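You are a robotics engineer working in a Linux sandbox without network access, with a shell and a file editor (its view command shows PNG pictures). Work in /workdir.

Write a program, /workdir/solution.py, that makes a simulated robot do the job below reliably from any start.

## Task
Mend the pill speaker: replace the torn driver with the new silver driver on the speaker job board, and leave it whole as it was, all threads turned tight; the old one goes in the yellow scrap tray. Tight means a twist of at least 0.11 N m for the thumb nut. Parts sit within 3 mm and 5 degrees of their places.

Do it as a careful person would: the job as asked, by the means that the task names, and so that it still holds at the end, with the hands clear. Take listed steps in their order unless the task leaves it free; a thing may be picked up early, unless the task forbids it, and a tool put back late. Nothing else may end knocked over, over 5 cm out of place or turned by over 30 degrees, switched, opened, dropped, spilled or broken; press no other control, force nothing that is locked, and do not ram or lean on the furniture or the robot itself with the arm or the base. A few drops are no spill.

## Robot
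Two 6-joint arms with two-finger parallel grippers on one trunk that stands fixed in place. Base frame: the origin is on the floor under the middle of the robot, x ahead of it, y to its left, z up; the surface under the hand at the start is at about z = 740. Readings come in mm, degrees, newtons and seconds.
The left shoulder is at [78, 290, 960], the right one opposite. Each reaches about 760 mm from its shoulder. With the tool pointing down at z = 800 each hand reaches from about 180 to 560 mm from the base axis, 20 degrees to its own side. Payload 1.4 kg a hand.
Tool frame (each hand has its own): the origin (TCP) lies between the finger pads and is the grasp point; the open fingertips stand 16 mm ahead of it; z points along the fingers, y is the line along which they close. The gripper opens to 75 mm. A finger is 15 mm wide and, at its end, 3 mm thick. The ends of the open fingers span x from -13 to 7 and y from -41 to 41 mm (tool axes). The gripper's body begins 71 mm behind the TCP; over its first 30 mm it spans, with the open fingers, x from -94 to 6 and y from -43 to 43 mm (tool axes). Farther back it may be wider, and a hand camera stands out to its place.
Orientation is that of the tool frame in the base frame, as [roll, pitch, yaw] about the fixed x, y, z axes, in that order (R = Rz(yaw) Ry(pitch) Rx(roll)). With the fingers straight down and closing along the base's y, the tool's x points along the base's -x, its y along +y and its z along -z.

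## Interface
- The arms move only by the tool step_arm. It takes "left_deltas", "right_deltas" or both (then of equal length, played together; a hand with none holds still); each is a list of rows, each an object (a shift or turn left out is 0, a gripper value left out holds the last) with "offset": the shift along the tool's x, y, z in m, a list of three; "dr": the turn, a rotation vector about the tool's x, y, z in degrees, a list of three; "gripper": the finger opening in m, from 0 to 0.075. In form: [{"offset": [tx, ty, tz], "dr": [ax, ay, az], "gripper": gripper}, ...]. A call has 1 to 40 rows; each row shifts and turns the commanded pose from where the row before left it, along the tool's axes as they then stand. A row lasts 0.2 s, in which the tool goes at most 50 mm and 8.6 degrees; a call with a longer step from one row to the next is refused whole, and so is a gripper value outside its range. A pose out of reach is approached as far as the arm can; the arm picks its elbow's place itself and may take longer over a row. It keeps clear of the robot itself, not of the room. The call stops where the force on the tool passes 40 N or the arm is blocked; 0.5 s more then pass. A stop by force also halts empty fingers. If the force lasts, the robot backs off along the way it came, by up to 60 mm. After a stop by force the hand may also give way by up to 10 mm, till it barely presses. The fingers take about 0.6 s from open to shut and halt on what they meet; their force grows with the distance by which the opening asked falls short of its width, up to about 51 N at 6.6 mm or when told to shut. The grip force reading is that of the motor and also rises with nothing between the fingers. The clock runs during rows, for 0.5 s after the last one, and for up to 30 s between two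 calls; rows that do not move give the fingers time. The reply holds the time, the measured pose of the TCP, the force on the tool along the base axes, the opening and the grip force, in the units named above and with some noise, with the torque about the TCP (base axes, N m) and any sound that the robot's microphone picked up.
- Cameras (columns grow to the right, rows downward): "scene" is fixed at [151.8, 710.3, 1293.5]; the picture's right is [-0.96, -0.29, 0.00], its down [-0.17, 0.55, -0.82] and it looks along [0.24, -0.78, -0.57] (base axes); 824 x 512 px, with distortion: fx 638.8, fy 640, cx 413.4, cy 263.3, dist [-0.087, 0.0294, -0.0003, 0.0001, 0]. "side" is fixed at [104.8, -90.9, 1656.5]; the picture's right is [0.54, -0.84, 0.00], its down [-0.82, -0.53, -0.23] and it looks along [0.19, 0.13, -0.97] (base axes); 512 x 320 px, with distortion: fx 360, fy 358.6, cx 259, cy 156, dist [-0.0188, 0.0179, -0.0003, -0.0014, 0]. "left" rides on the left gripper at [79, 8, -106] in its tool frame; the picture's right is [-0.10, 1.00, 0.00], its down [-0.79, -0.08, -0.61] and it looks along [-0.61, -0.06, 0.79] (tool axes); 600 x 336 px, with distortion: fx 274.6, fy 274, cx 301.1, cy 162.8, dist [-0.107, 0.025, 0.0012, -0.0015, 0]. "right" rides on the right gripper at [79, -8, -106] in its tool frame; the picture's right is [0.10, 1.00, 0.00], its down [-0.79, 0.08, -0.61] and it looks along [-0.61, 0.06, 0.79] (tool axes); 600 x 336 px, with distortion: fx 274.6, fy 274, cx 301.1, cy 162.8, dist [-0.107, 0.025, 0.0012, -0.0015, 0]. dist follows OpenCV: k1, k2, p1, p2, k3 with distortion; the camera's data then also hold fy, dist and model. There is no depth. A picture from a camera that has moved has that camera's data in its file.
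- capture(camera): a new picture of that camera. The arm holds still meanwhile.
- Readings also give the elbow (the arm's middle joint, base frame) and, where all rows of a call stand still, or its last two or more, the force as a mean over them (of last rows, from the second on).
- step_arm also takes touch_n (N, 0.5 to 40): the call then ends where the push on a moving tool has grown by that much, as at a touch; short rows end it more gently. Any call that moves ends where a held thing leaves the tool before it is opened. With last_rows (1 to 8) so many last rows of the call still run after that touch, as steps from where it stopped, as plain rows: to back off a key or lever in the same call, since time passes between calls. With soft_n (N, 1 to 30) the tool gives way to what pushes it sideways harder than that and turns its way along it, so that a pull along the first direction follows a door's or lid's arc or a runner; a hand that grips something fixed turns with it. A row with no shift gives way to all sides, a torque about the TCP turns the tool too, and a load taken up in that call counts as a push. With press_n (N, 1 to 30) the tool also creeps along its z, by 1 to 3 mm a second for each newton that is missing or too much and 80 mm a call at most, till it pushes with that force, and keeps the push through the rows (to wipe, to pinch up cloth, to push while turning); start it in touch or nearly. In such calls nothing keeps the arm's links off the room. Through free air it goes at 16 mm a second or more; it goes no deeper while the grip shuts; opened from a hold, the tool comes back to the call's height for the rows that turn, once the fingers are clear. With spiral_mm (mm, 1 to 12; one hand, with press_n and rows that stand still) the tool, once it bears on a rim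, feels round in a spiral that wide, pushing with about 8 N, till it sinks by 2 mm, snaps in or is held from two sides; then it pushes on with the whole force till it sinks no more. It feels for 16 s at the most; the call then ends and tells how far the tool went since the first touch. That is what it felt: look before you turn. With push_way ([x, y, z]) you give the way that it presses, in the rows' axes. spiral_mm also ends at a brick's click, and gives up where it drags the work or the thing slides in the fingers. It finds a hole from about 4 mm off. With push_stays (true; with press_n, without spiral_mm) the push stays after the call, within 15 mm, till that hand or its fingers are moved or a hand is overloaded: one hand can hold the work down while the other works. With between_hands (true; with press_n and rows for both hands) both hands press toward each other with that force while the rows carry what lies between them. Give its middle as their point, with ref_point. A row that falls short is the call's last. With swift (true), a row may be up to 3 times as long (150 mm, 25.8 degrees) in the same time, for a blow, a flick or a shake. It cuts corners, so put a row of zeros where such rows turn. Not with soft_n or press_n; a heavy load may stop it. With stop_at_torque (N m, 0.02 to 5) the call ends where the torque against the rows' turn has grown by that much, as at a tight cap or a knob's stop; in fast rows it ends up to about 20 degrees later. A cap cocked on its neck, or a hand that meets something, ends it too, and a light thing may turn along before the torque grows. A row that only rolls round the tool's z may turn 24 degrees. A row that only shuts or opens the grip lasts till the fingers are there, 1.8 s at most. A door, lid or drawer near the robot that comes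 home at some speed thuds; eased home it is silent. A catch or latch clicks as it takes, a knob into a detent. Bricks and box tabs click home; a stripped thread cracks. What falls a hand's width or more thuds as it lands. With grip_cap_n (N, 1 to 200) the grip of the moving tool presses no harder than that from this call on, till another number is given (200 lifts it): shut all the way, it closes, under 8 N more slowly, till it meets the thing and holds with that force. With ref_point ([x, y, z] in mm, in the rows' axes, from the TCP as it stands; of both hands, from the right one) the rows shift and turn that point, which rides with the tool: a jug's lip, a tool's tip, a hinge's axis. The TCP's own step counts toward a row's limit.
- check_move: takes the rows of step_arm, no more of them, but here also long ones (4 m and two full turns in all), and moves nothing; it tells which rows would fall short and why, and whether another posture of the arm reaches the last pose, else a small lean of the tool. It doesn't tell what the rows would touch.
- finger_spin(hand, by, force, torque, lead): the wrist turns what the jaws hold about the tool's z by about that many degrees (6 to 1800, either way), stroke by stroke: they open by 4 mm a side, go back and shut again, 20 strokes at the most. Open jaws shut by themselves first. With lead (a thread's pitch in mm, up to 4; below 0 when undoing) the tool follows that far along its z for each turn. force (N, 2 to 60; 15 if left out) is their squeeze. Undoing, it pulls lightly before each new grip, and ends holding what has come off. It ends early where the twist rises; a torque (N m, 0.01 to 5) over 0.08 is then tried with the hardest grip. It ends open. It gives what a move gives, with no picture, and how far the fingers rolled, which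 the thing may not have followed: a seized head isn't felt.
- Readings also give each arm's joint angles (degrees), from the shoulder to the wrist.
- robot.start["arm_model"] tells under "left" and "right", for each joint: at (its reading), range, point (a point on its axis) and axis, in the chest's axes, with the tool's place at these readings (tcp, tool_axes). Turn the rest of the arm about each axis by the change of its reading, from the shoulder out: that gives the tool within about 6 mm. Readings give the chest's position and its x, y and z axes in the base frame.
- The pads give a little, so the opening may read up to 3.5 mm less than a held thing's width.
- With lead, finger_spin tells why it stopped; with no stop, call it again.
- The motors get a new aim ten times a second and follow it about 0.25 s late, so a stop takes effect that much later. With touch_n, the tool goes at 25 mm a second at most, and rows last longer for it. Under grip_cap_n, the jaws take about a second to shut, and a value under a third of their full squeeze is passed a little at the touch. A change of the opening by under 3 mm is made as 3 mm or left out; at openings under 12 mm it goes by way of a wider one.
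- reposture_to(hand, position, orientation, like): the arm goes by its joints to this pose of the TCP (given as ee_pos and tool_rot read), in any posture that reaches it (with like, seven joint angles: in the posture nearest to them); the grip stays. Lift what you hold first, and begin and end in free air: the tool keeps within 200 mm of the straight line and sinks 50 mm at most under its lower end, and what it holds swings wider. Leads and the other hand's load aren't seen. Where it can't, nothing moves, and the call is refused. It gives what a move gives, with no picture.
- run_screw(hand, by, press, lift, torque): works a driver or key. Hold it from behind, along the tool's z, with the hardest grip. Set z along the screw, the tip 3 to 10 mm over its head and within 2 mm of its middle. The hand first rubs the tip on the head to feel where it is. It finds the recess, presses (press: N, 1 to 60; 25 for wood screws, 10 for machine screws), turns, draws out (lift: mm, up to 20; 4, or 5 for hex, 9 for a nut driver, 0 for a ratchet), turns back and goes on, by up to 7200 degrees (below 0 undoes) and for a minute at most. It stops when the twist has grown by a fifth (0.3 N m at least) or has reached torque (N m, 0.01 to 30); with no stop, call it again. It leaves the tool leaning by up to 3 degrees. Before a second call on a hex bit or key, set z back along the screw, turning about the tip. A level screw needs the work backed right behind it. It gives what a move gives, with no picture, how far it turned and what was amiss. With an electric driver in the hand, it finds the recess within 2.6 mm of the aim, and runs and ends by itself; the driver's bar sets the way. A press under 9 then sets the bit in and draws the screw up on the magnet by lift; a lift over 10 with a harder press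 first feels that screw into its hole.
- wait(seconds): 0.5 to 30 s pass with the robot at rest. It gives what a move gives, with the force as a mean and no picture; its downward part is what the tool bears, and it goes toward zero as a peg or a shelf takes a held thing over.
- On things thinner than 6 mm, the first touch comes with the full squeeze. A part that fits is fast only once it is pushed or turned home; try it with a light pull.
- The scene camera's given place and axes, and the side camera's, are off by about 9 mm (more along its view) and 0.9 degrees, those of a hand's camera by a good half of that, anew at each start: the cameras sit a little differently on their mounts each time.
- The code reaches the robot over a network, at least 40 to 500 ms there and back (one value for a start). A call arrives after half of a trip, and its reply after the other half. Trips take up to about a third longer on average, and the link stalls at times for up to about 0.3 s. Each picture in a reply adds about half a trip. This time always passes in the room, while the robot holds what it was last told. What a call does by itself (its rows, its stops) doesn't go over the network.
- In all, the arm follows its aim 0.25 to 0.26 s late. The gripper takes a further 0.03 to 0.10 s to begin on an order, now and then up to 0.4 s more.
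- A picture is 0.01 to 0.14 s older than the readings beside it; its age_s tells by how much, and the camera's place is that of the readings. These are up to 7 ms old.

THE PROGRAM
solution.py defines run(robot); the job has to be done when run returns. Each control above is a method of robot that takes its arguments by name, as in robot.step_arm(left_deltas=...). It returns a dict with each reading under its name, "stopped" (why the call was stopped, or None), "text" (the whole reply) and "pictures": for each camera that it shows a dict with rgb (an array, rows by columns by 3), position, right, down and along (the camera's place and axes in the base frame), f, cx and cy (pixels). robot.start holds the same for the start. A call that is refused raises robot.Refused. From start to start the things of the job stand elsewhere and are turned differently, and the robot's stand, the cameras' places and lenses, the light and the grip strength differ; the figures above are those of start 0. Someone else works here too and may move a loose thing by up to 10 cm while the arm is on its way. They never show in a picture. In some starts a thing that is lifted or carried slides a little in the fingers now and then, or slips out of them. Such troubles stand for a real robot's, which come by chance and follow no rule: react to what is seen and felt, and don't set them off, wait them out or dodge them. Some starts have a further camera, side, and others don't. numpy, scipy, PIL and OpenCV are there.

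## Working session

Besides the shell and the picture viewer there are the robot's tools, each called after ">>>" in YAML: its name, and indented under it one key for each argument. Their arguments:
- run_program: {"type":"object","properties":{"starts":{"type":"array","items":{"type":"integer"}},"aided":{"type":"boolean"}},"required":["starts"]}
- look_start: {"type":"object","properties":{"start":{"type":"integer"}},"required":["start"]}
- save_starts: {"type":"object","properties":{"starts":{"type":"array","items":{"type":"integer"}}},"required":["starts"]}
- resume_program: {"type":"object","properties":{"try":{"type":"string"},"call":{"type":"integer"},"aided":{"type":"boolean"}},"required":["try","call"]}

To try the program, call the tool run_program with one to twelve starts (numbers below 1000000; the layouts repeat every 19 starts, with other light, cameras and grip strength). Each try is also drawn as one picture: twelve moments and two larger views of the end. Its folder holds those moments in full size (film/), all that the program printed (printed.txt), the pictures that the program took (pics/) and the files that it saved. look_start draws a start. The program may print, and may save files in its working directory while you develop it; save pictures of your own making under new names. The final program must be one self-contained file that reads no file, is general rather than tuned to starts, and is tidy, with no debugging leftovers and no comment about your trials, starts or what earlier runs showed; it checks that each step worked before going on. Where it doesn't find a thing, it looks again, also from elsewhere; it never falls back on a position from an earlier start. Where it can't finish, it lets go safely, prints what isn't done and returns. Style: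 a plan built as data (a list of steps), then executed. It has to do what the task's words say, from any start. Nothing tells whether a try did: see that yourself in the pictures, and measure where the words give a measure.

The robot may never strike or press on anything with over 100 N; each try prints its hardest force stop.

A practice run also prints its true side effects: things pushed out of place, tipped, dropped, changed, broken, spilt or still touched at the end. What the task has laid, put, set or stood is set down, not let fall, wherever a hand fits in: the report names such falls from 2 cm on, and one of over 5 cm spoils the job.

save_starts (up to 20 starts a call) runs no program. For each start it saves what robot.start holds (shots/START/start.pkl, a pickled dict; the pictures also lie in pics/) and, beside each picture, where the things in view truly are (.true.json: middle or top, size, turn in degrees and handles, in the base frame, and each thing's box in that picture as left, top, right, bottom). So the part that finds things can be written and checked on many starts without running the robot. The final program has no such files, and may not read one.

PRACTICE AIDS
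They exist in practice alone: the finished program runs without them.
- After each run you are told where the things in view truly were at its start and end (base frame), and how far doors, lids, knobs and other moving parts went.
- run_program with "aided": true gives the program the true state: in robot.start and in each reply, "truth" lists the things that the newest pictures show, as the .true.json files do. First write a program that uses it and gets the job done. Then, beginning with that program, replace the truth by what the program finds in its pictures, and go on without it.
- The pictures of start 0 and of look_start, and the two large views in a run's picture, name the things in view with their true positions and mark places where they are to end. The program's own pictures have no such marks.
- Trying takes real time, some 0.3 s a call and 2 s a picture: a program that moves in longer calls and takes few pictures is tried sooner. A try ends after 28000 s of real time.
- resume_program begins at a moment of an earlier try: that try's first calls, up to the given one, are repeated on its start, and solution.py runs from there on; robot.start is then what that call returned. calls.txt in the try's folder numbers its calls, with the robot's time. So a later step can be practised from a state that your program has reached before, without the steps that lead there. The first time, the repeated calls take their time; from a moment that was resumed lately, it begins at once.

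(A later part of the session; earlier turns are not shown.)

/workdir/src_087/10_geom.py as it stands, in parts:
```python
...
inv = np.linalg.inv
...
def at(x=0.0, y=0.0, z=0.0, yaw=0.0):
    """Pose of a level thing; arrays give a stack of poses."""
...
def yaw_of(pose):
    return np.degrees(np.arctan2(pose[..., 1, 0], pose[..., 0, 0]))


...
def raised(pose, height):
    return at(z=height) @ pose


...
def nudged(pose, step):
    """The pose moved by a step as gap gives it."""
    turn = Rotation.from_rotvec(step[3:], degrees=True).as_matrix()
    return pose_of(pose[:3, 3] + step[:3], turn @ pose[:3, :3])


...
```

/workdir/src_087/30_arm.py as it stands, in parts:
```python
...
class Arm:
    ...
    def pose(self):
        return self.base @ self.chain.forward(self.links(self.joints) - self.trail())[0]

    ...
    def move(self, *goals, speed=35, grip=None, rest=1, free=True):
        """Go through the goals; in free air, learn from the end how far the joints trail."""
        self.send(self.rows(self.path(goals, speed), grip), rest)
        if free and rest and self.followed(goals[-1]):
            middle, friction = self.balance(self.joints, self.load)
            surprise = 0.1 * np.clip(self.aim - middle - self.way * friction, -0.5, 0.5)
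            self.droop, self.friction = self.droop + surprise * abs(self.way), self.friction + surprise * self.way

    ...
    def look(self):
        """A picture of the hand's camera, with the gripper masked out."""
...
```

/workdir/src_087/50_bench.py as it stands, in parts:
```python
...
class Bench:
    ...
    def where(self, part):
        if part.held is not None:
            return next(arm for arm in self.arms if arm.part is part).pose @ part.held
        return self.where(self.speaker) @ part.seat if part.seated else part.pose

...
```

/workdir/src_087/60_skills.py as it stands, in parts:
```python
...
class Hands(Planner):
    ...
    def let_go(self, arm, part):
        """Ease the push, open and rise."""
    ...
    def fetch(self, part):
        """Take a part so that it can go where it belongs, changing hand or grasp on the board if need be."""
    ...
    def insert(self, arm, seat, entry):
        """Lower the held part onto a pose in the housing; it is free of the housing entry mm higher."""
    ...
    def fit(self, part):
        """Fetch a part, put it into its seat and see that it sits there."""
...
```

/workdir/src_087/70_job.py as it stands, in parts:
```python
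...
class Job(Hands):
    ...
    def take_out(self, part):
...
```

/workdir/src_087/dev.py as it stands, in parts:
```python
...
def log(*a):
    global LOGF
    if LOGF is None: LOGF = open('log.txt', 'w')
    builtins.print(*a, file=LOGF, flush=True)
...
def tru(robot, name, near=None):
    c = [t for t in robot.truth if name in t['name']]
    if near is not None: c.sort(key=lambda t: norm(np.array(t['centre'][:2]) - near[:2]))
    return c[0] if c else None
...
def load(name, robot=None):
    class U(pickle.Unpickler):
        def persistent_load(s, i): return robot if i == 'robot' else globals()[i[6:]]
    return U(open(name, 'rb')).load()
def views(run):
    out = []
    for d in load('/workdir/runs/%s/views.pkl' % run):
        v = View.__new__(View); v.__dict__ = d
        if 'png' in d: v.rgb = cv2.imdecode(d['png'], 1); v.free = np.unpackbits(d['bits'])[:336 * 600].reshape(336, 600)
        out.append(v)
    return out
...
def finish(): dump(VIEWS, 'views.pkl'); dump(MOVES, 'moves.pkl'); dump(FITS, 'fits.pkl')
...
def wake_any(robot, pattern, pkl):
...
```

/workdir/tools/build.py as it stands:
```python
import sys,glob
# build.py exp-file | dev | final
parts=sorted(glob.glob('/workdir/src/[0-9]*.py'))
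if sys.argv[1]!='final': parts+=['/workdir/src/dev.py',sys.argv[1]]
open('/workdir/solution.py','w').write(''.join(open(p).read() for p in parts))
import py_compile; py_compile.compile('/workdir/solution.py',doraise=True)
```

```bash
cd /workdir && cat src/52_eyes.py; cat exp/e42.py; diff src_075/60_skills.py src/60_skills.py | head -120
```

```text
# ---------------------------------------------------------------- looking

OVERVIEWS = ((265, 300, 0, -5), (370, 300, 0, 0), (360, 130, 0, 5), (265, 110, 0, -5), (290, 30, -50, 15))
LEVEL = (3, 3, 1.2, 0.4, 0.4, 1.5)      # how far a thing that stands on the board may be off, along and about its axes
# swing off the arm's bearing, lean, distance, and the place along the grille
VIEWPOINTS = ((0, 10, 190, 0), (-50, 0, 170, 25), (-80, 15, 190, -25), (-30, 26, 170, 0), (25, -5, 170, -25),
              (80, 0, 175, 20), (55, 22, 200, 0), (-100, -5, 180, 0), (100, -5, 180, 0))


def viewpoint(target, heading, lean, distance):
    """The tool pose whose camera sees the target above the fingers, from that distance."""
    pose, angle = hand_at(heading=heading, lean=lean), np.radians(np.clip(46 - lean, 13, 22))
    sight = [79, 0, -106] + distance * np.array([-np.sin(angle), 0, np.cos(angle)])
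    return at(*(np.asarray(target) - pose[:3, :3] @ sight)) @ pose


def leanings(view, part, pose):
    """A part's pose, tipped every way about its top, as far as the camera would still see that."""
    height = part.size[2] - 2
    top = pose @ at(z=height)
    sight = view.pose[:3, 3] - top[:3, 3]
    tops = [nudged(top, tilt * np.array([0, 0, 0, np.cos(way), np.sin(way), 0]) / (2.7 if part.long else 1))
            for tilt in (18, 36, 54) for way in np.linspace(0, 2 * np.pi, 4 + tilt // 4, endpoint=False)]
    return [top @ at(z=-height) for top in tops if top[:3, 2] @ sight > 0.55 * norm(sight)]


def perches(seat):
    """The poses of a flat part that lies on top of one stud or of both, instead of in its seat."""
    height = STUD_TOP - seat[2, 3]
    slant = np.degrees(height / (2 * STUD_X))
    return np.array([nudged(seat, np.array([0, 0, rise, 0, pitch, 0]))
                     for rise, pitch in ((height / 2, slant), (height / 2, -slant), (height, 0))])


def best_of(finds, count):
    return sorted(finds, key=lambda find: -find[1])[:count]


def dark_patches(colours):
    grey = np.nan_to_num(colours[..., 0], nan=-1)
    return (ndi.grey_closing(grey, 45) - grey > 0.3) & (abs(colours[..., 1]) < 0.2) & (abs(colours[..., 2]) < 0.06)


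class Eyes(Bench):
    """Calibration, and finding things in the pictures of the hands' cameras."""

    def learn_camera(self, arm):
        """Find where the camera sits on its hand, from the fingers' outlines against the room."""
        for attempt in range(3):
            shots = []
            for width in (35, 75):
                views = []
                for k in (0, 1) if width == 35 else (1, 0):
                    arm.move(hand_at(360, arm.sign * (220 + 40 * k), 1080 + 20 * k,
                                     arm.sign * (5 + 10 * k - 20 * attempt), 62 + 6 * k + 8 * attempt),
                             speed=45, grip=width, rest=3)
                    views.append(arm.look())
                views[0].log = np.maximum(views[0].log, views[1].log)
                shots.append((views[0], arm.width))
            mount, agree = fit_mount(shots, arm.mount)
            if agree > 0.75:
                arm.mount = mount
                return
        raise Trouble(f"the {arm.side} camera doesn't show its fingers clearly")

    def calibrate(self):
        """Fit the joints' errors and the speaker's places to all sightings of the grille; returns the worst miss."""
        groups = [(arm, [np.array(column) for column in zip(*[s[1:] for s in self.sightings if s[0] == arm.side])])
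                  for arm in self.arms]
        groups = [(arm, columns, arm.leverage(columns[0])) for arm, columns in groups if columns]
        count = 18 * len(groups)

        def misses(values):
            x, y, yaw = values[count:].reshape(-1, 3).T
            result, priors, tops = [], [values[:count]], at(x, y, GRILLE_TOP, yaw)
            for (arm, columns, leverage), errors in zip(groups, values[:count].reshape(-1, 3, 6)):
                joints, trail, stand, seen, weight = columns
                arm.set_errors(errors)
                tools = arm.base @ arm.chain.forward(arm.links(joints, leverage) - trail)[0]
                result.append((weight @ gap(seen, inv(tools @ arm.mount) @ tops[stand])[..., None]).ravel())
                usual = arm.chain.forward(np.array([POSTURE, arm.links(POSTURE)]))[0][:, :, 3]
                priors.append((arm.base @ usual[1] - usual[0])[:3] / 2.5)
            return np.concatenate(result + priors)

        start = np.concatenate([arm.errors.ravel() for arm, _, _ in groups] + self.stands)
        values = least_squares(misses, start, loss="soft_l1", f_scale=3, x_scale="jac", max_nfev=20).x
        self.stands = list(values[count:].reshape(-1, 3))
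        x, y, yaw = self.stands[-1]
        self.speaker.pose = at(x, y, BOARD, yaw)
        return abs(misses(values)[:6 * len(self.sightings)]).max()

    def sight(self, arm, stand):
        """Look at the grille, and take what is seen into the calibration; stand numbers the speaker's place."""
        view = arm.look()
        found = sight_grille(view, levelled(self.speaker.pose, GRILLE_TOP))
        if found is None:
            return False
        top, weight = found
        if stand == len(self.stands):
            self.stands.append(np.r_[top[:2, 3], yaw_of(top)])
        self.sightings.append((arm.side, view.joints, view.trail, stand, inv(view.pose) @ top, weight))
        if self.calibrate() > 15:
            raise Trouble("the speaker has been moved")
        return True

    def vantage(self, arm, target, heading, lean=0, distance=190):
        """Go where the camera sees a point, leaning more and turning less if need be; returns whether the arm could."""
        swing = wrapped(heading - arm.bearing(target))
        poses = np.array([viewpoint(target, heading - less * swing, more, distance)
                          for less in (0, 0.4, 0.7) for more in range(lean, 43, 8)])
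        poses = raised(poses, (GRILLE_TOP + 45 - poses[:, 2, 3]).clip(0))
        good = self.reach(arm, poses, self.blocks()) > 6
        if good.any():
            self.travel(arm, poses[good.argmax()], grip=75)
        return good.any()

    def learn_arms(self, *rounds):
        """Look at the grille from several sides while it stands still; each round is an arm and its viewpoints."""
        kept, errors, stand = list(self.sightings), [arm.errors for arm in self.arms], len(self.stands)
        try:
            for arm, viewpoints in rounds:
                seen = 0
                for swing, lean, distance, along in viewpoints:
                    top = self.speaker.pose @ at(z=GRILLE_TOP - BOARD)
                    target = placed(top, [along, 0, 0])
                    heading = arm.bearing(target) + arm.sign * swing
                    if abs(wrapped(heading - yaw_of(top), 180)) < 45:
                        target = placed(at(*top[:3, 3], heading), [-35, 0, 0])
                    seen += self.vantage(arm, target, heading, lean, distance) and self.sight(arm, stand)
                if seen < (1 if arm.learned else 2):
                    raise Trouble(f"the {arm.side} camera doesn't find the grille")
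        except Trouble:
            self.sightings, self.stands = kept, self.stands[:stand]
            for arm, old in zip(self.arms, errors):
                arm.set_errors(old)
            raise
        for arm, _ in rounds:
            arm.learned = True

    def overview(self, arm, hidden=()):
        """Pictures of the arm's side of the bench, with some parts masked out."""
        views = []
        for x, y, heading, lean in OVERVIEWS:
            self.travel(arm, hand_at(x, arm.sign * y, 955, arm.sign * heading, lean), grip=75)
            views.append(arm.look())
            for part in hidden:
                views[-1].hide(placed(part.pose, part.hull()), 3)
        return views

    def nearest(self, pose, arms):
        return sorted(arms, key=lambda arm: norm(pose[:2, 3] - arm.chain.points[0, :2]))

    def find_speaker(self):
        """Find the long dark thing with the grille's holes, and calibrate the arm that is nearer to it."""
        for scout in self.arms:
            for pose, length, _ in blobs(dark_patches(fused(self.overview(scout), 35)), 8000, 9)[:2]:
                arm, self.speaker.pose = self.nearest(pose, self.arms)[0], pose
                for swing in (0, 40, -40) if length > 150 else ():
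                    if self.vantage(arm, raised(pose, 60)[:3, 3], arm.bearing(pose[:3, 3]) + swing, 10, 220):
                        found = self.match(arm.look(), self.speaker, pose)
                        if found is not None:
                            self.speaker.pose = found
                            return self.learn_arms((arm, VIEWPOINTS))
        raise Trouble("the speaker isn't to be found")

    def find_board(self, grey):
        """The board is the large grey patch, which what stands on it may cut into pieces."""
        known = self.board is not None and self.inside(map_points()) > 15
        pieces = patches(grey | known, 25000, 5)
        for group in [*combinations(pieces, 1), *combinations(pieces, 2)]:
            pose, length, width = rectangle(np.vstack(group))
            if 620 < length < 700 and 230 < width < 360:
                break
        else:
            if self.board is None:
                raise Trouble("the job board isn't to be found")
            return
        self.board = pose @ at(yaw=-90), np.array([width, length]) / 2
        self.surroundings = [(self.board[0] @ at(x, y), half, BOARD + 35) for x, y, half in (
            (width / 2 + 118, 0, (100, 600)), (0, length / 2 + 118, (400, 100)), (0, -length / 2 - 118, (400, 100)))]

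    def survey(self):
        """Find the board, the tray, the new driver and whatever else stands on the board."""
        known, new = [part for part in self.loose() if part.seen], self.parts["new driver"]
        views = [view for arm in self.arms if arm.learned for view in self.overview(arm, known)]
        bright, warm, green = np.moveaxis(fused(views), -1, 0)
        self.find_board((abs(warm) < 0.2) & (abs(green) < 0.06) & (bright < 0.6))
        inner = self.inside(map_points()) > 9
        yellow = (warm > 0.85) | ndi.binary_closing((warm > 0.85) & inner, iterations=12)
        coloured = ((abs(warm) > 0.25) | (abs(green) > 0.08)) & ~ndi.binary_dilation(yellow, iterations=3)
        self.clutter = [(pose, (length / 2, width / 2), BOARD + 18) for pose, length, width in blobs(coloured & inner, 1500, 5)]
        if not self.locate(views, self.tray, blobs(yellow & inner, 3000)) and self.tray.pose is None:
            raise Trouble("the tray isn't to be found")
        if not (new.seen or self.locate(views, new, self.cones(views))):
            views += [view for arm in self.arms if not arm.learned for view in self.overview(arm, known)]
            if not self.locate(views, new, self.cones(views)):
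                raise Trouble("the new driver isn't to be found")

    def cones(self, views):
        """The small dark blobs on the board, in either arm's map."""
        inner = self.inside(map_points()) > 9
        maps = [fused([view for view in views if view.arm == side], 22) for side in sorted({view.arm for view in views})]
        return [blob for colours in maps for blob in blobs(dark_patches(colours) & inner, 350)[:6] if blob[1] < 80]

    def inside(self, points):
        """How far points are inside the board's rim."""
        pose, half = self.board
        return (half - abs((points[..., :2] - pose[:2, 3]) @ pose[:2, :2])).min(-1)

    @staticmethod
    def locate(views, part, guesses):
        """Find a part's shape at one of some blobs of the map, in the pictures that show most of it; returns whether it did."""
        best = 0.12, None
        for guess, _, _ in guesses:
            guess = levelled(guess, BOARD)
            corners = placed(guess, part.hull())
            for view in sorted(views, key=lambda view: norm(view.pose[:3, 3] - guess[:3, 3])
                               / (view.shows(view.pixels(corners)).mean() + 0.01) ** 3)[:2]:
                pose, score = seek_shape(view, guess, part.edges, 25, part.swing)
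                pose, agree = fit_shape(view, pose, part.edges, (3, 3, 1.5, 0.4, 0.4, 3), 5)
                best = max(best, (score * agree, pose), key=lambda found: found[0])
        if best[1] is not None:
            part.pose = levelled(best[1], BOARD)
        return best[1] is not None

    def edges(self, part):
        """What shows of a part; of the open speaker, with the parts that are in it now."""
        if part is not self.speaker:
            return part.edges
        inside = {name: shifted(part.edges, part.seat) for name, part in self.parts.items() if part.seated and part.edges}
        if "plate" in inside:
            return inside["plate"] + UNDER_PLATE_EDGES + ([] if len(inside) > 4 else stud_edges(45, None))
        if "gasket" in inside:
            return inside["gasket"] + stud_edges(41, PALE)
        drivers = inside.values() if self.parts["gasket"].held is None else []      # their play is too much for the gasket
        return sum(drivers, HOUSING_EDGES + stud_edges(37, PALE))

    def shows_holes(self, part):
        return part is self.grille or part is self.speaker and self.grille.seated

    def match(self, view, part, guess, spread=LEVEL, span=12, others=(), reach=3):
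        """The part's pose in a picture, close to a guess or to one of some other poses, or None."""
        if self.shows_holes(part):
            top = at(z=part.size[2])
            found = sight_grille(view, guess @ top)
            return None if found is None else found[0] @ inv(top)
        edges = self.edges(part)
        rough = best_of([seek_shape(view, pose, edges, span, min(5, part.swing)) for pose in (guess, *others)], 2)
        pose, agree, _ = max(((*fit_shape(view, pose, edges, spread, reach), score) for pose, score in rough),
                             key=lambda find: find[1] * find[2])
        return pose if agree > 0.4 else None

    def sees(self, view, part):
        """Take a part's place from a picture, if that shows it about where it was."""
        pose = self.match(view, part, levelled(part.pose, BOARD) if part in (self.speaker, self.tray) else part.pose)
        if pose is None or norm(gap(part.pose, pose)[:2]) > 20:
            return False
        part.pose, part.seen = pose, part is not self.tray
        return True

    def see(self, view, part):
        if not self.sees(view, part):
            raise Trouble(f"the {part.name} isn't where it was")

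    def visit(self, arm, part):
        """Go and see a part from above, if need be from several sides and with the other arm."""
        top = placed(part.pose, [0, 0, part.size[2]])
        if not any(self.vantage(scout, top, scout.bearing(top) + swing, 0, 170) and self.sees(scout.look(), part)
                   for scout in (arm, arm.other) if scout.learned for swing in (0, 40, -40, 80, -80)):
            raise Trouble(f"the {part.name} isn't where it was")

    def spot_in(self, view, part, last):
        """The part's pose in a picture, anywhere round a place and also on top of other things, or None."""
        for other in self.parts.values():
            alike = np.allclose(other.size[:2], part.size[:2]) or part.round and other is self.tray
            if alike and other is not part and not (other.seated and other.long):
                view.hide(placed(self.where(other), other.hull()), 5)
        if self.shows_holes(part):
            return self.match(view, part, levelled(last, BOARD))
        if part.name == "plate":    # the gasket, if it lies bare in the housing, has the same outline
            blue = view.log @ BLUE < np.median(view.log @ BLUE) - 0.45
            blue = ndi.binary_propagation(ndi.binary_erosion(blue, iterations=6), mask=blue)
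            view.free[ndi.binary_dilation(blue, iterations=4)] = 0
        edges = self.edges(part)
        level = [seek_shape(view, levelled(last, BOARD + height), edges, 130, part.swing)
                 for height in ((0,) if part is self.speaker else (0, 14, 28, 42))]
        tipped = [seek_shape(view, guess, edges, 20, 6 if part.long else part.swing) for pose, _ in best_of(level, 2)
                  for guess in leanings(view, part, pose)] if part.entry and not part.round else []
        finds = [(None, 0.45 if part.round else 0.22)]
        for guesses, spread, reach, odds in ((level[:1], LEVEL, 5, 1), (level[1:], (3, 3, 6, 5, 5, 3), 8, 0.85),
                                             (best_of(tipped, 4), (3, 3, 10, 10, 10, 4), 5, 0.75)):
            for guess, score in guesses:
                pose, agree = fit_shape(view, guess, edges, spread, reach)
                finds.append((pose, odds * score * agree))
        return best_of(finds, 1)[0][0]

    def search(self, part):
        """Look for a part from several sides till two finds agree; the place where it was last counts as one."""
        finds = [part.pose]
        for arm in self.nearest(part.pose, [arm for arm in self.arms if arm.learned]):
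            for swing, ahead in ((0, 0), (50, -30), (-50, -30), (0, 70), (90, -70), (-90, -70), (0, -70)):
                heading = arm.bearing(part.pose[:3, 3]) + swing
                target = placed(at(*part.pose[:2, 3], BOARD + part.size[2], heading), [ahead - 25, 0, 0])
                pose = self.spot_in(arm.look(), part, part.pose) if self.vantage(arm, target, heading, 0, 230) else None
                if pose is not None:
                    if any(norm(gap(find, pose)[:3]) < 8 and tilt_of(inv(find) @ pose) < 10 for find in finds):
                        part.pose, part.seen = pose, True
                        return True
                    finds.append(pose)
        return False

    def see_held(self, arm, fresh=False):
        """Measure how the hand holds its part; returns the picture, with that part masked out, and if it showed."""
        view, part = arm.look(), arm.part
        pose, tilts = view.tool @ part.held, np.where(abs(part.held[1, :2]) > 0.7, 0.6 if fresh else 3, 1)
        if part.round:
            spread, span = ((3, 3, 0.3, 0.3, 0.3, 0), 8) if fresh else ((0.4, 0.4, 3, 0.3, 0.3, 0), 0)
        else:
            spread, span = (3, 3, 2, *tilts, 1.5), 8 if fresh else 3
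        slides = {} if fresh else {"others": raised(pose, [3, -3, -6, -9]), "reach": 5}
        found = None if part is self.speaker else self.match(view, part, pose, spread, span, **slides)
        if found is not None:
            part.held = inv(view.tool) @ found
        view.hide(placed(view.tool @ part.held, part.hull()), 4)
        return view, found is not None

    def sits(self, part):
        """Whether a loose part, as it was last seen, lies in its seat."""
        miss = inv(levelled(self.speaker.pose, BOARD) @ part.seat) @ part.pose
        return (abs(miss[:3, 3]) < [7, 7, 4]).all() and tilt_of(miss) < 5 and abs(wrapped(yaw_of(miss), 2 * part.swing)) < 5

    def tell_drivers_apart(self):
        """The torn driver has a brown flange, the good one a silver one."""
        arm, drivers = self.worker, [self.parts["good driver"], self.parts["torn driver"]]
        flange = np.array([[x * a, y * b, 23] for x, y in ((20, 13), (13, 20)) for a in (1, -1) for b in (1, -1)])
        middle = placed(self.speaker.pose, [0, 0, 35])
        for heading in wrapped(yaw_of(self.speaker.pose) + 90, 180) + np.array([0, 30, -30, 60, -60]):
            if self.vantage(arm, middle, heading, 0, 170):
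                view = arm.look()
                self.see(view, self.speaker)
                spots = view.pixels(np.array([placed(self.where(part), flange) for part in drivers]))
                warmth = np.median(view.sample(view.log, spots) @ BLUE, axis=1)
                if view.shows(spots).all() and abs(warmth[0] - warmth[1]) > 0.1:
                    if warmth[0] > warmth[1]:
                        drivers[0].seat, drivers[1].seat = drivers[1].seat, drivers[0].seat
                    self.parts["new driver"].seat = drivers[1].seat
                    return
        raise Trouble("the torn driver can't be told from the good one")
def pat(ax, ay, aw, roll, n=120, k=1.0):
    t = np.arange(n) * k
    p = at(ax * np.sin(0.71 * t), ay * np.sin(0.27 * t), 0, aw * np.sin(0.45 * t))
    return np.array([q @ nudged(np.eye(4), np.array([0, 0, 0, -roll * np.sin(0.27 * s), 0, 0])) for q, s in zip(p, t)])
PATS = {'L3': (pat(2, 2, 1.2, 0), 3), 'L6': (pat(2.5, 2.5, 1.5, 0), 6), 'R3': (pat(2, 2, 1.2, 3), 3), 'S3': (pat(1.3, 1.3, 0.8, 0), 3)}
def run(robot):
    b = wake_any(robot, '087*', 's12'); part = b.parts['gasket']; self = b
    out = open('rub.txt', 'w'); rng = np.random.default_rng(1)
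    def state():
        arm.look(); g = tru(b.robot, 'gasket'); ok = g['foot_top_z'][1] <= 790
        print(' %.1f/%d%s' % (height(), g['foot_top_z'][1] - 790, '*' if ok else ''), end='', file=out, flush=True); return ok
    try:
        way = b.fetch(part)
        arm, seat = way.arm, part.seat @ at(yaw=90 * round(yaw_of(inv(self.speaker.pose @ part.seat) @ way.pose) / 90))
        b.insert(arm, seat, part.entry)
        def height(): return arm.pose[2, 3] - (self.speaker.pose @ seat @ inv(part.held))[2, 3]
        for trial in range(5):
          err = at(*rng.uniform(-1.2, 1.2, 2), 0, rng.uniform(-.5, .5))
          for name, (poses, press) in PATS.items():
            mid = self.speaker.pose @ seat @ err; h = tru(b.robot, 'housing')
            print('\n', trial, name, h['centre'][:2], h['yaw'], end='', file=out)
            arm.load[2] = 0; arm.move(raised(mid, 7) @ inv(part.held), speed=3, free=False, rest=0)
            arm.load[2] = -press; arm.move(raised(mid @ at(2, -2), 5) @ inv(part.held), mid @ at(2, -2) @ inv(part.held), speed=3, free=False)
            state()
            for k in range(0, 120, 20):
                arm.move(*mid @ poses[k:k + 20] @ inv(part.held), speed=9, free=False, rest=0)
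                if state(): break
    finally: finish()
8c8,11
< TIGHT = 0.2     # N m
---
> TIGHT = 0.22    # N m
> PHASES = np.linspace(0, 6 * np.pi, 49)
> RADII = 4.5 * np.minimum(np.sqrt(PHASES / PHASES[-1]), PHASES[::-1])
> SPIRAL = at(RADII * np.cos(PHASES), RADII * np.sin(PHASES), -PHASES / 10, 1.6 * np.sin(4 * PHASES))
123,133c126,131
<     def wiggle(arm, goal, radius):
<         """Push the held part down lightly while it circles over a goal; returns whether it sank.
< 
<         The ends of a long part also swing to and fro."""
<         angles = np.linspace(0, 4 * np.pi if arm.part.long else 2 * np.pi, 1 if not radius else 25 if arm.part.long else 13)
<         swings = np.degrees(radius / STUD_X) * np.sin(1.5 * angles) * arm.part.long
<         height = arm.pose[2, 3]
<         circle = at(radius * np.cos(angles), radius * np.sin(angles), height - goal[2, 3]) @ goal @ at(yaw=swings)
<         arm.load[2] = arm.part.weight - 3
<         arm.move(*circle, speed=3, free=False)
<         return arm.pose[2, 3] < height - 1.5
---
>     def wiggle(arm, goal):
>         """Let the held part rest lightly on what stops it while it spirals and swings over a goal, then lower it."""
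>         part = arm.part
>         arm.load[2] = part.weight - 1.5
>         arm.move(*raised(goal @ part.held, arm.pose[2, 3] - goal[2, 3]) @ SPIRAL @ inv(part.held), speed=6, rest=0)
>         arm.move(goal, speed=3, free=False)
135,136c133,134
<     def aside(self, arm, hover, target):
<         """A pose near one over a target from which the camera sees past the held part, and that is well in reach."""
---
>     def asides(self, arm, hover, target):
>         """Poses near one over a target from which the camera sees past the held part; where it can be, on both sides."""
138c136,138
<             poses = hover @ at(-10, [62, -62], -10)
---
>             poses = hover @ at(-10, [82, -82] - arm.mount[1, 3], -10)
>             if self.reach(arm, poses, self.blocks(self.speaker), arm.width).min() > 0:
>                 return poses
142c142,154
<         return poses[arm.solve(poses)[1].clip(None, 35).argmax()]
---
>         return [poses[arm.solve(poses)[1].clip(None, 35).argmax()]]
> 
>     def see_past(self, arm, poses):
>         """See the held part and the speaker from one pose or two; the speaker is taken to stand between the two finds."""
>         part, finds = arm.part, []
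>         for pose in poses:
>             self.travel(arm, pose)
>             view, shown = self.see_held(arm)
>             if not shown or part.round and part.held[2, 3] > 19:
>                 raise Trouble(f"the {part.name} has moved in the fingers")
>             self.see(view, self.speaker)
>             finds.append(self.speaker.pose)
>         self.speaker.pose = nudged(finds[0], gap(finds[0], finds[-1]) / 2)
155,159c167
<             self.travel(arm, self.aside(arm, raised(goal(), clear), (self.speaker.pose @ seat)[:3, 3]))
<             view, shown = self.see_held(arm)
<             if not shown or part.round and part.held[2, 3] > 19:
<                 raise Trouble(f"the {part.name} has moved in the fingers")
<             self.see(view, self.speaker)
---
>             self.see_past(arm, self.asides(arm, raised(goal(), clear), (self.speaker.pose @ seat)[:3, 3]))
166,168c174,177
<             arm.onward(height() + 3)
<             while height() > slack and any(self.wiggle(arm, goal(), radius) for radius in (0, 1.2, 2.2, 3.2)):
<                 pass
---
>             # A flat part would tip in the fingers if it went far down one stud while it missed the other.
>             arm.onward(height() + 3 - entry * part.flat)
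>             if height() > slack:
>                 self.wiggle(arm, goal())
181,184d189
<         flat = part.long and part is not self.grille
<         if flat:    # its holes have to come over the drivers' rims
<             for radius in (0, 0.8, 1.4, 2, 1.2):
<                 self.wiggle(arm, goal, radius)
194c199
<                            others=self.speaker.pose @ perches(seat) if flat else ())
---
>                            others=self.speaker.pose @ perches(seat) if part.flat else ())
405,412c410,422
<     @staticmethod
<     def tighten(arm, idle):
<         """Bear down, so that the housing stays, and turn on in small steps; returns whether the twist came."""
<         arm.load[2], twists = -10, []
<         while len(twists) < 8 and max(twists, default=0) <= TIGHT:
<             start = arm.pose
<             arm.send(arm.rows(arm.lead([start @ at(yaw=turn) for turn in (0, 2, 4)])[1:]))
<             twists.append(arm.twist - idle)
---
>     def tighten(self, arm, idle):
>         """Bear down and turn on in small steps; returns whether the twist came, or grew enough to turn the housing."""
>         start, yaws, tight = arm.pose, [], False
>         room = HALF_STROKE + wrapped(heading_of(start) - arm.bearing(start[:3, 3]))
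>         arm.load[2] = -6
>         for turn in np.arange(0, min(60, room - 2), 4):
>             arm.send(arm.rows(arm.lead(start @ at(yaw=turn + np.array([0, 2, 4])))[1:]))
>             twist = arm.twist - idle
>             if 0.08 < twist < TIGHT and self.sees(arm.look(), self.speaker):
>                 yaws.append(yaw_of(self.speaker.pose))
>             tight = twist >= TIGHT or len(yaws) > 2 and wrapped(yaws[0] - yaws[-1]) > 5
>             if tight:
>                 break
414,415c424,425
<         arm.send(arm.pushing(arm.joints, 0 * UP), rest=0)
<         return max(twists) > TIGHT
---
>         arm.grip(30)    # before the twist is eased, which might turn the nut back
>         return tight
```

```bash
cd /workdir && cat tools/t64.py; cat tools/t65.py; cat tools/ld.py; ls runs | tail -30; cat src/50_bench.py | sed -n 1,140p
```

```text
exec(open('tools/ld.py').read())
for pat in sys.argv[1:]:
  for d in sorted(glob.glob('runs/%s*'%pat)):
    try: F=load(d+'/fits.pkl'); V={v['call']:v for v in load(d+'/views.pkl')}
    except Exception: continue
    for i,f in enumerate(F):
        if f['name']=='gasket' and f['a'] and f['a'][0]==(3,3,2,2,2,3) and f['pose'] is not None:
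            t=[x for x in V[f['call']]['truth'] if 'gasket' in x['name']]
            m=inv(f['guess'])@f['pose']
            print(d[5:],f['call'],gap(np.eye(4),m),'z %.1f'%f['pose'][2,3],'ag %.2f'%f['agree'],t and (t[0]['centre'][2],t[0]['tilt'],t[0]['foot_top_z']))
exec(open('tools/ld.py').read())
np.set_printoptions(precision=1,suppress=True)
for pat in sys.argv[1:]:
  for d in sorted(glob.glob('runs/%s*'%pat)):
    try: F=load(d+'/fits.pkl'); V=load(d+'/views.pkl')
    except Exception: continue
    cs=[f['call'] for f in F if f['name']=='gasket' and f['a'] and f['a'][0]==(3,3,2,2,2,3)]
    if not cs: continue
    def rel(v):
        h=[x for x in v['truth'] if 'housing' in x['name']]
        if not h: return None
        H=inv(at(*h[0]['centre'],h[0]['yaw']))
        ds=sorted([np.r_[placed(H,x['centre'])[:2],wrapped(x['yaw']-h[0]['yaw'],90)] for x in v['truth'] if x['name'].endswith('driver') and abs(x['centre'][2]-775)<2 and norm(placed(H,x['centre'])[:2])<56],key=lambda p:p[0])
        return np.array(ds) if len(ds)==2 else None
    R=[(v['call'],rel(v)) for v in V]; R=[r for r in R if r[1] is not None]
    t=[x for v in V if v['call']==cs[0] for x in v['truth'] if 'gasket' in x['name']][0]
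    a=np.mean([r[1] for r in R if r[0]<cs[0]-110],0); b=np.mean([r[1] for r in R if cs[0]-28<r[0]<cs[0]],0); c=np.mean([r[1] for r in R if r[0]>=cs[0]][:3],0)
    print(d[5:],'first',a[:,:2].ravel(),'before',b.ravel(),'after',c[:,:2].ravel(),'span %.1f'%(c[1,0]-c[0,0]),t['centre'][2],t['tilt'])
import glob
for f in sorted(glob.glob('/workdir/src/[0-9]*.py'))+['/workdir/src/dev.py']: exec(compile(open(f).read(),f,'exec'))
np.set_printoptions(precision=2)
def sheet(ims,cols,name='tmp/a.png',scale=1):
    ims=[cv2.resize(np.ascontiguousarray(i),None,fx=scale,fy=scale,interpolation=cv2.INTER_CUBIC if scale>1 else cv2.INTER_AREA) for i in ims]
    while len(ims)%cols: ims.append(ims[0]*0)
    cv2.imwrite(name,np.vstack([np.hstack(ims[i:i+cols]) for i in range(0,len(ims),cols)])[...,::-1])
def lab(v,mask=False):
    im=v.rgb.copy()
    if mask: im[v.free==0]//=2; im[v.free==0,0]+=60
    cv2.putText(im,str(v.call),(3,16),0,.6,(255,255,0),2); return im
081_start60
081_start62
081_start63
081_start65
081_start66
081_start67
081_start69
081_start70
081_start73
082_start59
083_start73
084_start58
085_start67
086_start57
087_start74
087_start75
087_start76
087_start77
087_start78
087_start79
087_start80
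087_start81
087_start82
087_start83
087_start84
087_start85
088_start80
089_start84
090_start84
091_start80


# ---------------------------------------------------------------- the bench, and moving over it

SHELF_X = 182                       # the robot's own base plate stands out over the bench this far
BODY = [(at(), (SHELF_X + 10, 600), 868), (at(78, 290), (60, 60), 1100), (at(78, -290), (60, 60), 1100)]
HOME = (270, 320, 960)
EASY = 20                           # so many mm or joint degrees to spare are enough


def placed_all(poses, points):
    return points @ np.swapaxes(poses[..., :3, :3], -1, -2) + poses[..., None, :3, 3]


def hand_points(opening):
    """The corners of the fingers, the gripper's body, its camera and the wrist, in the tool frame."""
    finger = np.array([[6, 3, 16], [-6, 3, 16], [5, 8, -12], [-25, 7, -6], [-49, 12, -32], [5, 22, -47]])
    side = np.vstack([finger + [0, opening / 2, 0], [[-94, 43, -71], [6, 55, -71], [100, 22, -95], [-44, 40, -190]]])
    return np.vstack([side, side * [1, -1, 1], [[0, 0, 16], [-49, 0, -32]]])


def beside(points, block):
    """How far points are from a block (pose, half length and width, top), seen from above."""
    pose, half, _ = block
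    return norm((abs((points[..., :2] - pose[:2, 3]) @ pose[:2, :2]) - half).clip(0), axis=-1)


class Bench:
    """The two arms, and what is known of the things before them."""

    def __init__(self, robot):
        self.robot = robot
        self.left, self.right = self.arms = Arm(robot, "left"), Arm(robot, "right")
        self.left.other, self.right.other = self.right, self.left
        self.parts, self.clutter, self.surroundings = make_parts(), [], []
        self.speaker, self.grille, self.tray = (self.parts[name] for name in ("speaker", "grille", "tray"))
        self.board = self.worker = self.holder = self.place = self.origin = None
        self.sightings, self.stands, self.barred = [], [], []

    def where(self, part):
        if part.held is not None:
            return next(arm for arm in self.arms if arm.part is part).pose @ part.held
        return self.where(self.speaker) @ part.seat if part.seated else part.pose

    def loose(self):
        return [part for part in self.parts.values() if not part.seated and part.held is None and part.pose is not None]

    def housed(self, part):
        """Whether a part is in or on the housing."""
        spot = placed(inv(self.speaker.pose), self.where(part)[:3, 3])
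        return part is not self.speaker and abs(spot[0]) < 115 and abs(spot[1]) < 29

    def blocks(self, *skip, kept=False, unseen=True):
        """What stands on the board; with kept, also the spots kept for parts; with unseen, what may stand round it."""
        things = [(part, part.pose) for part in self.loose() if not (self.speaker in skip and self.housed(part))]
        if kept:
            things += [(part, part.spot) for part in self.parts.values() if part.spot is not None]
        return BODY + self.clutter + self.surroundings * unseen + [
            (pose, np.array(part.size[:2]) / 2, pose[2, 3] + part.size[2]) for part, pose in things if part not in skip]

    @staticmethod
    def room(points, blocks):
        """The least clearance of each set of points; being above a block counts threefold."""
        return np.min([np.maximum(beside(points, block), 3 * (points[..., 2] - block[2])).min(-1)
                       for block in blocks], 0)

    def reach(self, arm, tools, blocks, opening=75, hover=0):
        """What a hand has to spare at each tool pose: in its joints, round it, and for its camera's sight."""
        other = (at(HOME[0], -arm.sign * HOME[1]), (110, 80), 2000)
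        ease = np.minimum(EASY, 2 * (placed_all(tools, arm.given_mount[None, :3, 3])[:, 0, 0] - SHELF_X + 12))
        ease = np.minimum(ease, arm.sign * placed_all(tools, WRIST[None])[:, 0, 1] + HOME[1] - 165)
        ease[abs(wrapped(heading_of(tools) - arm.bearing(tools[:, :3, 3]))) > 125] = -90
        ease[(hand_points(opening) @ tools[:, 2, :3].T).min(0) + tools[:, 2, 3] < BOARD - 3] = -90
        for pose in (pose for side, pose in self.barred if side == arm.side):
            near = norm(tools[:, :2, 3] - pose[:2, 3], axis=1) + abs(wrapped(heading_of(tools) - heading_of(pose))) < 45
            ease[near] = np.minimum(ease[near], 1)
        for measure in (lambda poses: self.room(placed_all(poses, hand_points(opening)), blocks + [other]),
                        lambda poses: arm.solve(poses)[1], lambda poses: arm.solve(raised(poses, hover))[1] + 6):
            good = ease >= 0
            if good.any():
                ease[good] = np.minimum(ease[good], measure(tools[good]))
        return np.where(ease > 0, ease, -90)

    def travel(self, arm, goal, grip=None):
        """Take a hand to a pose, with the other one out of the way."""
        if arm.other.part is None:
            self.park(arm.other)
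        self.cross(arm, goal, grip)

    def cross(self, arm, goal, grip=None):
        """Go to a pose over all that is in the way; what is carried stays as low as it can."""
        if arm.unsure:
            arm.reset()
        part, body = arm.part, hand_points(75)
        speed, margin = (45, 30) if part is None else (20, 12)
        if part is not None:
            length, width, _ = part.size
            under = [[x, y, -part.sag] for x in np.linspace(-length / 2, length / 2, 7) for y in (-width / 2, width / 2)]
            body = np.vstack([body, placed(part.held, under)])
        poses = np.array([arm.pose] + arm.line(arm.pose, goal, speed))
        for _ in range(2):
            points = placed_all(poses, body)
            floor = np.full(points.shape[:2], BOARD + (-4 if part is self.speaker else 18))
            for block in self.blocks():
                floor = np.where(beside(points, block) < 20, np.maximum(floor, block[2]), floor)
            lifts = ndi.maximum_filter1d((floor + margin - points[..., 2]).max(1).clip(0), 3)
            poses = arm.drawn_in(raised(poses, lifts))
        try:
            arm.move(*poses, *arm.drawn_in(goal[None]), speed=speed * 1.2, grip=grip, free=part is not self.speaker)
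        except Blocked:
            self.barred.append((arm.side, goal))
            raise

    def park(self, arm):
        if not arm.parked:
            self.cross(arm, hand_at(HOME[0], arm.sign * HOME[1], HOME[2]))
            arm.parked = True

    @staticmethod
    def pushes(joints, forces):
        """The arguments of step_arm for both hands to push with forces, at joints; both are given by arm."""
        rows = {arm.side + "_deltas": arm.pushing(joints[arm], force) for arm, force in forces.items()}
        length = max(map(len, rows.values())) + 2
        return {name: part + [STILL] * (length - len(part)) for name, part in rows.items()}

    def push_both(self, joints, forces):
        """Push with both hands at once; returns what was heard."""
        reply = self.left.call(self.robot.step_arm, **self.pushes(joints, forces))
        heard = reply["text"].partition("heard: ")[2].partition("\n")[0]
        if reply["stopped"] and "pop" not in heard:
            raise Trouble(f"the arms {reply['stopped'].split(';')[0]}")
        return heard

    def keep_clear(self, joints, forces):
        """Whether the arms' aims would keep clear of each other in such a push."""
        aims = self.left.aim, self.right.aim
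        text = self.robot.check_move(**self.pushes(joints, forces))["text"]
        self.left.aim, self.right.aim = aims
        return "other arm" not in text
```

```bash
cd /workdir && cat > tools/t68.py <<'E'
exec(open('tools/ld.py').read())
import re
for pat in sys.argv[1:]:
  for d in sorted(glob.glob('runs/%s*'%pat)):
    V=load(d+'/views.pkl'); L=open(d+'/log.txt').read()
    S={int(a):int(b) for a,b in re.findall(r'==== s(\d+) call (\d+)',L)}
    if 14 not in S: continue
    out=[];last=None
    for v in V:
        if v['call']<S[13]-1: continue
        g=[x for x in v['truth'] if 'gasket' in x['name']]; p=[x for x in v['truth'] if 'plate' in x['name']]
        if not g: continue
        s='%d/%d-%d'%(g[0]['centre'][2]-787,g[0]['foot_top_z'][0]-785,g[0]['foot_top_z'][1]-790)
        st=max(k for k in S if S[k]<=v['call'])
        if s!=last: out.append('s%d+%d:%s'%(st,v['call']-S[st],s)); last=s
    print(d[5:],' '.join(out[:22]))
E
python tools/t68.py 087 | cut -c1-420
```

```text
087_start74 s13+0:2/0-4 s14+0:2/0-2 s14+43:2/0-3 s14+46:2/-1-3 s14+50:2/0-3 s14+66:2/0-2 s14+68:2/0-3 s14+70:2/0-2 s14+77:2/0-3 s14+81:2/0-2 s15+0:2/0-3 s15+8:2/0-2 s15+11:2/0-3 s15+31:2/0-2 s16+0:1/0-2
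087_start75 s13+0:2/0-2 s14+40:0/0-0 s14+54:1/0-1 s14+58:1/0-0 s15+0:0/0-0
087_start76 s13+0:2/0-3 s14+46:2/0-2 s14+62:2/0-3 s14+64:2/0-2 s18+11:15/13-16 s19+0:2/0-2
087_start77 s13+0:2/0-2 s14+44:2/0-3 s14+47:2/-1-4 s14+50:3/-1-6 s14+54:0/0-0 s14+58:1/0-0 s15+0:0/0-0
087_start79 s13+0:2/0-3 s13+10:2/0-2 s14+47:2/0-3 s15+36:2/0-2 s15+177:1/-1-2 s18+11:14/13-14 s19+0:1/-1-2
087_start80 s13+0:3/2-2 s14+35:3/1-4 s14+38:6/0-10 s14+41:3/-1-5 s14+44:4/-1-7 s14+56:3/-1-6 s15+0:3/-1-7 s15+25:3/-1-5 s15+31:2/-1-5
087_start81 s13+0:2/0-2 s14+41:2/0-3 s14+44:3/-1-5 s14+47:4/-1-7 s14+53:3/-1-7 s14+57:4/-1-7 s14+88:3/-1-7 s15+38:4/-1-7 s15+44:3/-1-5 s15+47:3/-1-7 s15+50:3/-1-6 s15+54:3/-1-5 s15+70:2/-1-5 s15+104:2/-1-4
087_start82 s13+0:2/0-2 s14+40:2/0-3 s14+43:3/-1-5 s14+46:3/-1-7 s14+50:4/-1-7 s14+64:3/-1-7 s15+0:3/-1-6
087_start83 s13+0:2/0-4 s14+29:2/1-3 s14+32:3/2-2 s14+35:3/2-3 s14+38:3/1-4 s14+41:3/0-5 s14+44:3/0-6 s15+21:0/0-0
087_start84 s13+0:3/2-2 s14+41:3/2-3 s14+44:3/1-4 s14+47:3/0-5 s14+50:3/0-6 s15+60:3/0-5 s15+149:4/0-6 s15+152:3/0-5 s15+268:13/12-14 s15+274:3/0-5
087_start85 s13+0:2/0-2 s14+49:2/0-3 s14+77:2/0-2 s15+26:2/0-3 s15+38:2/0-2 s15+41:1/0-2 s15+44:2/0-2 s15+95:1/0-2
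```

```bash
cd /workdir && sed -n 1,75p src/10_geom.py && cat > exp/e43.py <<'E'
def rolled(p, r): return np.array([q @ nudged(np.eye(4), np.array([0, 0, 0, s, 0, 0.])) for q, s in zip(p, r)])
def rock(n, roll, y, x):
    t = np.linspace(0, 2 * np.pi * n, 12 * n + 1)
    return rolled(at(x * np.sin(t / n * 2), y * np.cos(t), -1 + 0 * t), -roll * np.sin(t))
def walk(ux, uy, n):
    t = np.linspace(0, 2 * np.pi * n, 8 * n + 1) + np.pi / 2
    return at(2.5 * ux * np.clip(1.5 * np.cos(t), -1, 1), 2.5 * uy * np.clip(1.5 * np.cos(t), -1, 1), -3 * np.clip(1.5 * np.sin(t), -1, 1))
PATS = {'rock8': [(rock(2, 8, 2, 0), 3), (rock(4, 8, 2, 2), 3)],
        'walk': [(walk(1, 0, 2), 0), (walk(-1, 0, 4), 0), (walk(1, 0, 2), 0), (walk(0, 1, 2), 0), (walk(0, -1, 4), 0), (walk(0, 1, 2), 0)]}
def run(robot):
    b = wake_any(robot, '087*', 's12'); part = b.parts['gasket']; self = b
    out = open('rub.txt', 'w'); rng = np.random.default_rng(1)
    def state():
        arm.look(); g = tru(b.robot, 'gasket'); ok = g['foot_top_z'][1] <= 790
        print(' %.1f/%d%s' % (height(), g['foot_top_z'][1] - 790, '*' if ok else ''), end='', file=out, flush=True); return ok
    def height(): return arm.pose[2, 3] - (self.speaker.pose @ seat @ inv(part.held))[2, 3]
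    try:
      for trial in range(6):
        way = b.fetch(part)
        arm, seat = way.arm, part.seat @ at(yaw=90 * round(yaw_of(inv(self.speaker.pose @ part.seat) @ way.pose) / 90))
        b.insert(arm, seat, part.entry)
        mid = self.speaker.pose @ seat; h = tru(b.robot, 'housing')
        print('\n', trial, 'c%d' % b.robot.calls, h['centre'][:2], h['yaw'], end='', file=out)
        arm.load[2] = -2; arm.move(mid @ inv(part.held), speed=3, free=False); h0 = height()
        ok = state()
        for name in (['rock8', 'walk'] if trial % 2 == 0 else ['walk', 'rock8']):
            if ok: break
            print(' ', name, end='', file=out)
            for poses, press in PATS[name]:
                arm.load[2] = -press
                arm.move(*raised(mid, h0) @ poses @ inv(part.held), speed=20, free=False)
                ok = state()
                if ok: break
        h = tru(b.robot, 'housing'); print(' ', h['centre'][:2], h['yaw'], end='', file=out)
        part.pose = self.where(part); b.let_go(arm, part); part.seated = True
        arm.look(); print(' end', tru(b.robot, 'gasket')['foot_top_z'], end='', file=out)
        b.pending.append(part); b.take_out(part)
        d = b.parts['new driver']; d.pose = b.where(d); d.seated = False; b.fit(d); d.seated = True
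    finally: finish()
E
python tools/build.py exp/e43.py
```

```text
from collections import namedtuple
from itertools import combinations, permutations, product

import cv2
import numpy as np
from scipy import ndimage as ndi
from scipy.optimize import least_squares
from scipy.spatial import cKDTree
from scipy.spatial.transform import Rotation

inv = np.linalg.inv
norm = np.linalg.norm


class Trouble(Exception):
    """A step could not be done."""


class Blocked(Trouble):
    """An arm didn't get where it was sent."""


# ---------------------------------------------------------------- poses (4 x 4, mm, degrees)

def pose_of(position, rotation):
    pose = np.eye(4)
    pose[:3, :3], pose[:3, 3] = rotation, position
    return pose


def at(x=0.0, y=0.0, z=0.0, yaw=0.0):
    """Pose of a level thing; arrays give a stack of poses."""
    x, y, z, yaw = np.broadcast_arrays(x, y, z, np.radians(yaw))
    pose = np.zeros(x.shape + (4, 4))
    pose[..., 0, 0] = pose[..., 1, 1] = np.cos(yaw)
    pose[..., 1, 0], pose[..., 0, 1] = np.sin(yaw), -np.sin(yaw)
    pose[..., 2, 2] = pose[..., 3, 3] = 1
    pose[..., :3, 3] = np.stack([x, y, z], -1)
    return pose


def hand_at(x=0.0, y=0.0, z=0.0, heading=0.0, lean=0.0):
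    """Tool pointing down, its camera looking toward heading, its fingers leaning that way."""
    tilt = Rotation.from_euler("y", 180 - lean, degrees=True).as_matrix()
    return at(x, y, z, heading) @ pose_of(0, tilt)


def yaw_of(pose):
    return np.degrees(np.arctan2(pose[..., 1, 0], pose[..., 0, 0]))


def heading_of(tool):
    return np.degrees(np.arctan2(-tool[..., 0, 1], tool[..., 1, 1]))


def tilt_of(pose):
    return np.degrees(np.arccos(np.clip(pose[2, 2], -1, 1)))


def levelled(pose, z):
    return at(pose[0, 3], pose[1, 3], z, yaw_of(pose))


def raised(pose, height):
    return at(z=height) @ pose


def placed(pose, points):
    return np.asarray(points, float) @ pose[:3, :3].T + pose[:3, 3]


def gap(start, end):
    """Shift and rotation vector from one pose to another, along the base axes."""
    turn = end[..., :3, :3] @ np.swapaxes(start[..., :3, :3], -1, -2)
    vector = Rotation.from_matrix(turn.reshape(-1, 3, 3)).as_rotvec(degrees=True)
```

>>> resume_program:
  try: "087_start80"
  call: 358
  aided: true

```text
start 80: the program crashed; ended at 1538 s after 345 calls; force stops 0; side effects: pill left is still touched; picture: runs/092_start80/film.png
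truly, at the start (base frame, mm): pill speaker housing middle [508.0, 34.0, 776.0], turned -96.0 degrees; silver driver middle [382.0, 114.0, 762.0], turned 41.0 degrees; pill speaker grille middle [508.0, 34.0, 790.0], turned -96.0 degrees; yellow scrap tray top [411.0, -195.0, 753.0], turned -60.0 degrees; parts rest middle [310.0, -5.0, 756.0], turned -91.0 degrees; scrap tray middle [411.0, -195.0, 759.0], turned 120.0 degrees; speaker job board middle [405.0, -7.0, 744.0], turned -91.0 degrees; solder reel middle [281.0, -390.0, 754.0], turned -85.0 degrees; solder reel middle [281.0, -476.0, 754.0], turned -94.0 degrees
truly, at the end (base frame, mm): pill speaker housing middle [275.0, 168.0, 776.0], turned -88.0 degrees; silver driver middle [181.0, 199.0, 855.0], turned -88.0 degrees; silver driver middle [277.0, 120.0, 775.0], turned -87.0 degrees; driver gasket middle [355.0, -96.0, 751.0], turned -151.0 degrees; clamp plate middle [406.0, 217.0, 755.0], turned -61.0 degrees; thumb nut middle [442.0, 283.0, 754.0], turned 47.0 degrees; thumb nut middle [343.0, 203.0, 754.0], turned 69.0 degrees; pill speaker grille middle [527.0, 144.0, 768.0], turned -90.0 degrees; torn driver middle [411.0, -192.0, 766.0], turned -60.0 degrees; yellow scrap tray top [411.0, -195.0, 753.0], turned -60.0 degrees; solder reel middle [281.0, -390.0, 754.0], turned -85.0 degrees; solder reel middle [281.0, -476.0, 754.0], turned -94.0 degrees; parts rest middle [310.0, -5.0, 756.0], turned -91.0 degrees; scrap tray middle [411.0, -195.0, 759.0], turned 120.0 degrees; flux tin middle [281.0, -560.0, 755.0], turned -90.0 degrees; speaker job board middle [405.0, -6.0, 744.0], turned -91.0 degrees
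woke 087_start80 358 0.4
Traceback (most recent call last):
  File "solution.py", line 2346, in run
    d = b.parts['new driver']; d.pose = b.where(d); d.seated = False; b.fit(d); d.seated = True
                                                                      ~~~~~^^^
  File "solution.py", line 2232, in traced
    r = f(self, *a, **k)
  File "solution.py", line 1733, in fit
    self.insert(arm, seat, part.entry)
    ~~~~~~~~~~~^^^^^^^^^^^^^^^^^^^^^^^
  File "solution.py", line 2232, in traced
    r = f(self, *a, **k)
  File "solution.py", line 1712, in insert
    self.see_past(arm, self.asides(arm, raised(goal(), clear), (self.speaker.pose @ seat)[:3, 3]))
    ~~~~~~~~~~~~~^^^^^^^^^^^^^^^^^^^^^^^^^^^^^^^^^^^^^^^^^^^^^^^^^^^^^^^^^^^^^^^^^^^^^^^^^^^^^^^^^
  File "solution.py", line 1693, in see_past
    self.travel(arm, pose)
    ~~~~~~~~~~~^^^^^^^^^^^
  File "solution.py", line 951, in travel
    self.cross(arm, goal, grip)
    ~~~~~~~~~~^^^^^^^^^^^^^^^^^
  File "solution.py", line 972, in cross
    arm.move(*poses, *arm.drawn_in(goal[None]), speed=speed * 1.2, grip=grip, free=part is not self.speaker)
    ~~~~~~~~^^^^^^^^^^^^^^^^^^^^^^^^^^^^^^^^^^^^^^^^^^^^^^^^^^^^^^^^^^^^^^^^^^^^^^^^^^^^^^^^^^^^^^^^^^^^^^^^
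  File "solution.py", line 685, in move
    if free and rest and self.followed(goals[-1]):
                         ~~~~~~~~~~~~~^^^^^^^^^^^
  File "solution.py", line 700, in followed
    self.followed(goal, again=False)
    ~~~~~~~~~~~~~^^^^^^^^^^^^^^^^^^^
  File "solution.py", line 697, in followed
    raise Blocked(f"the {self.side} arm is held back")
<run_path>.Blocked: the left arm is held back
```

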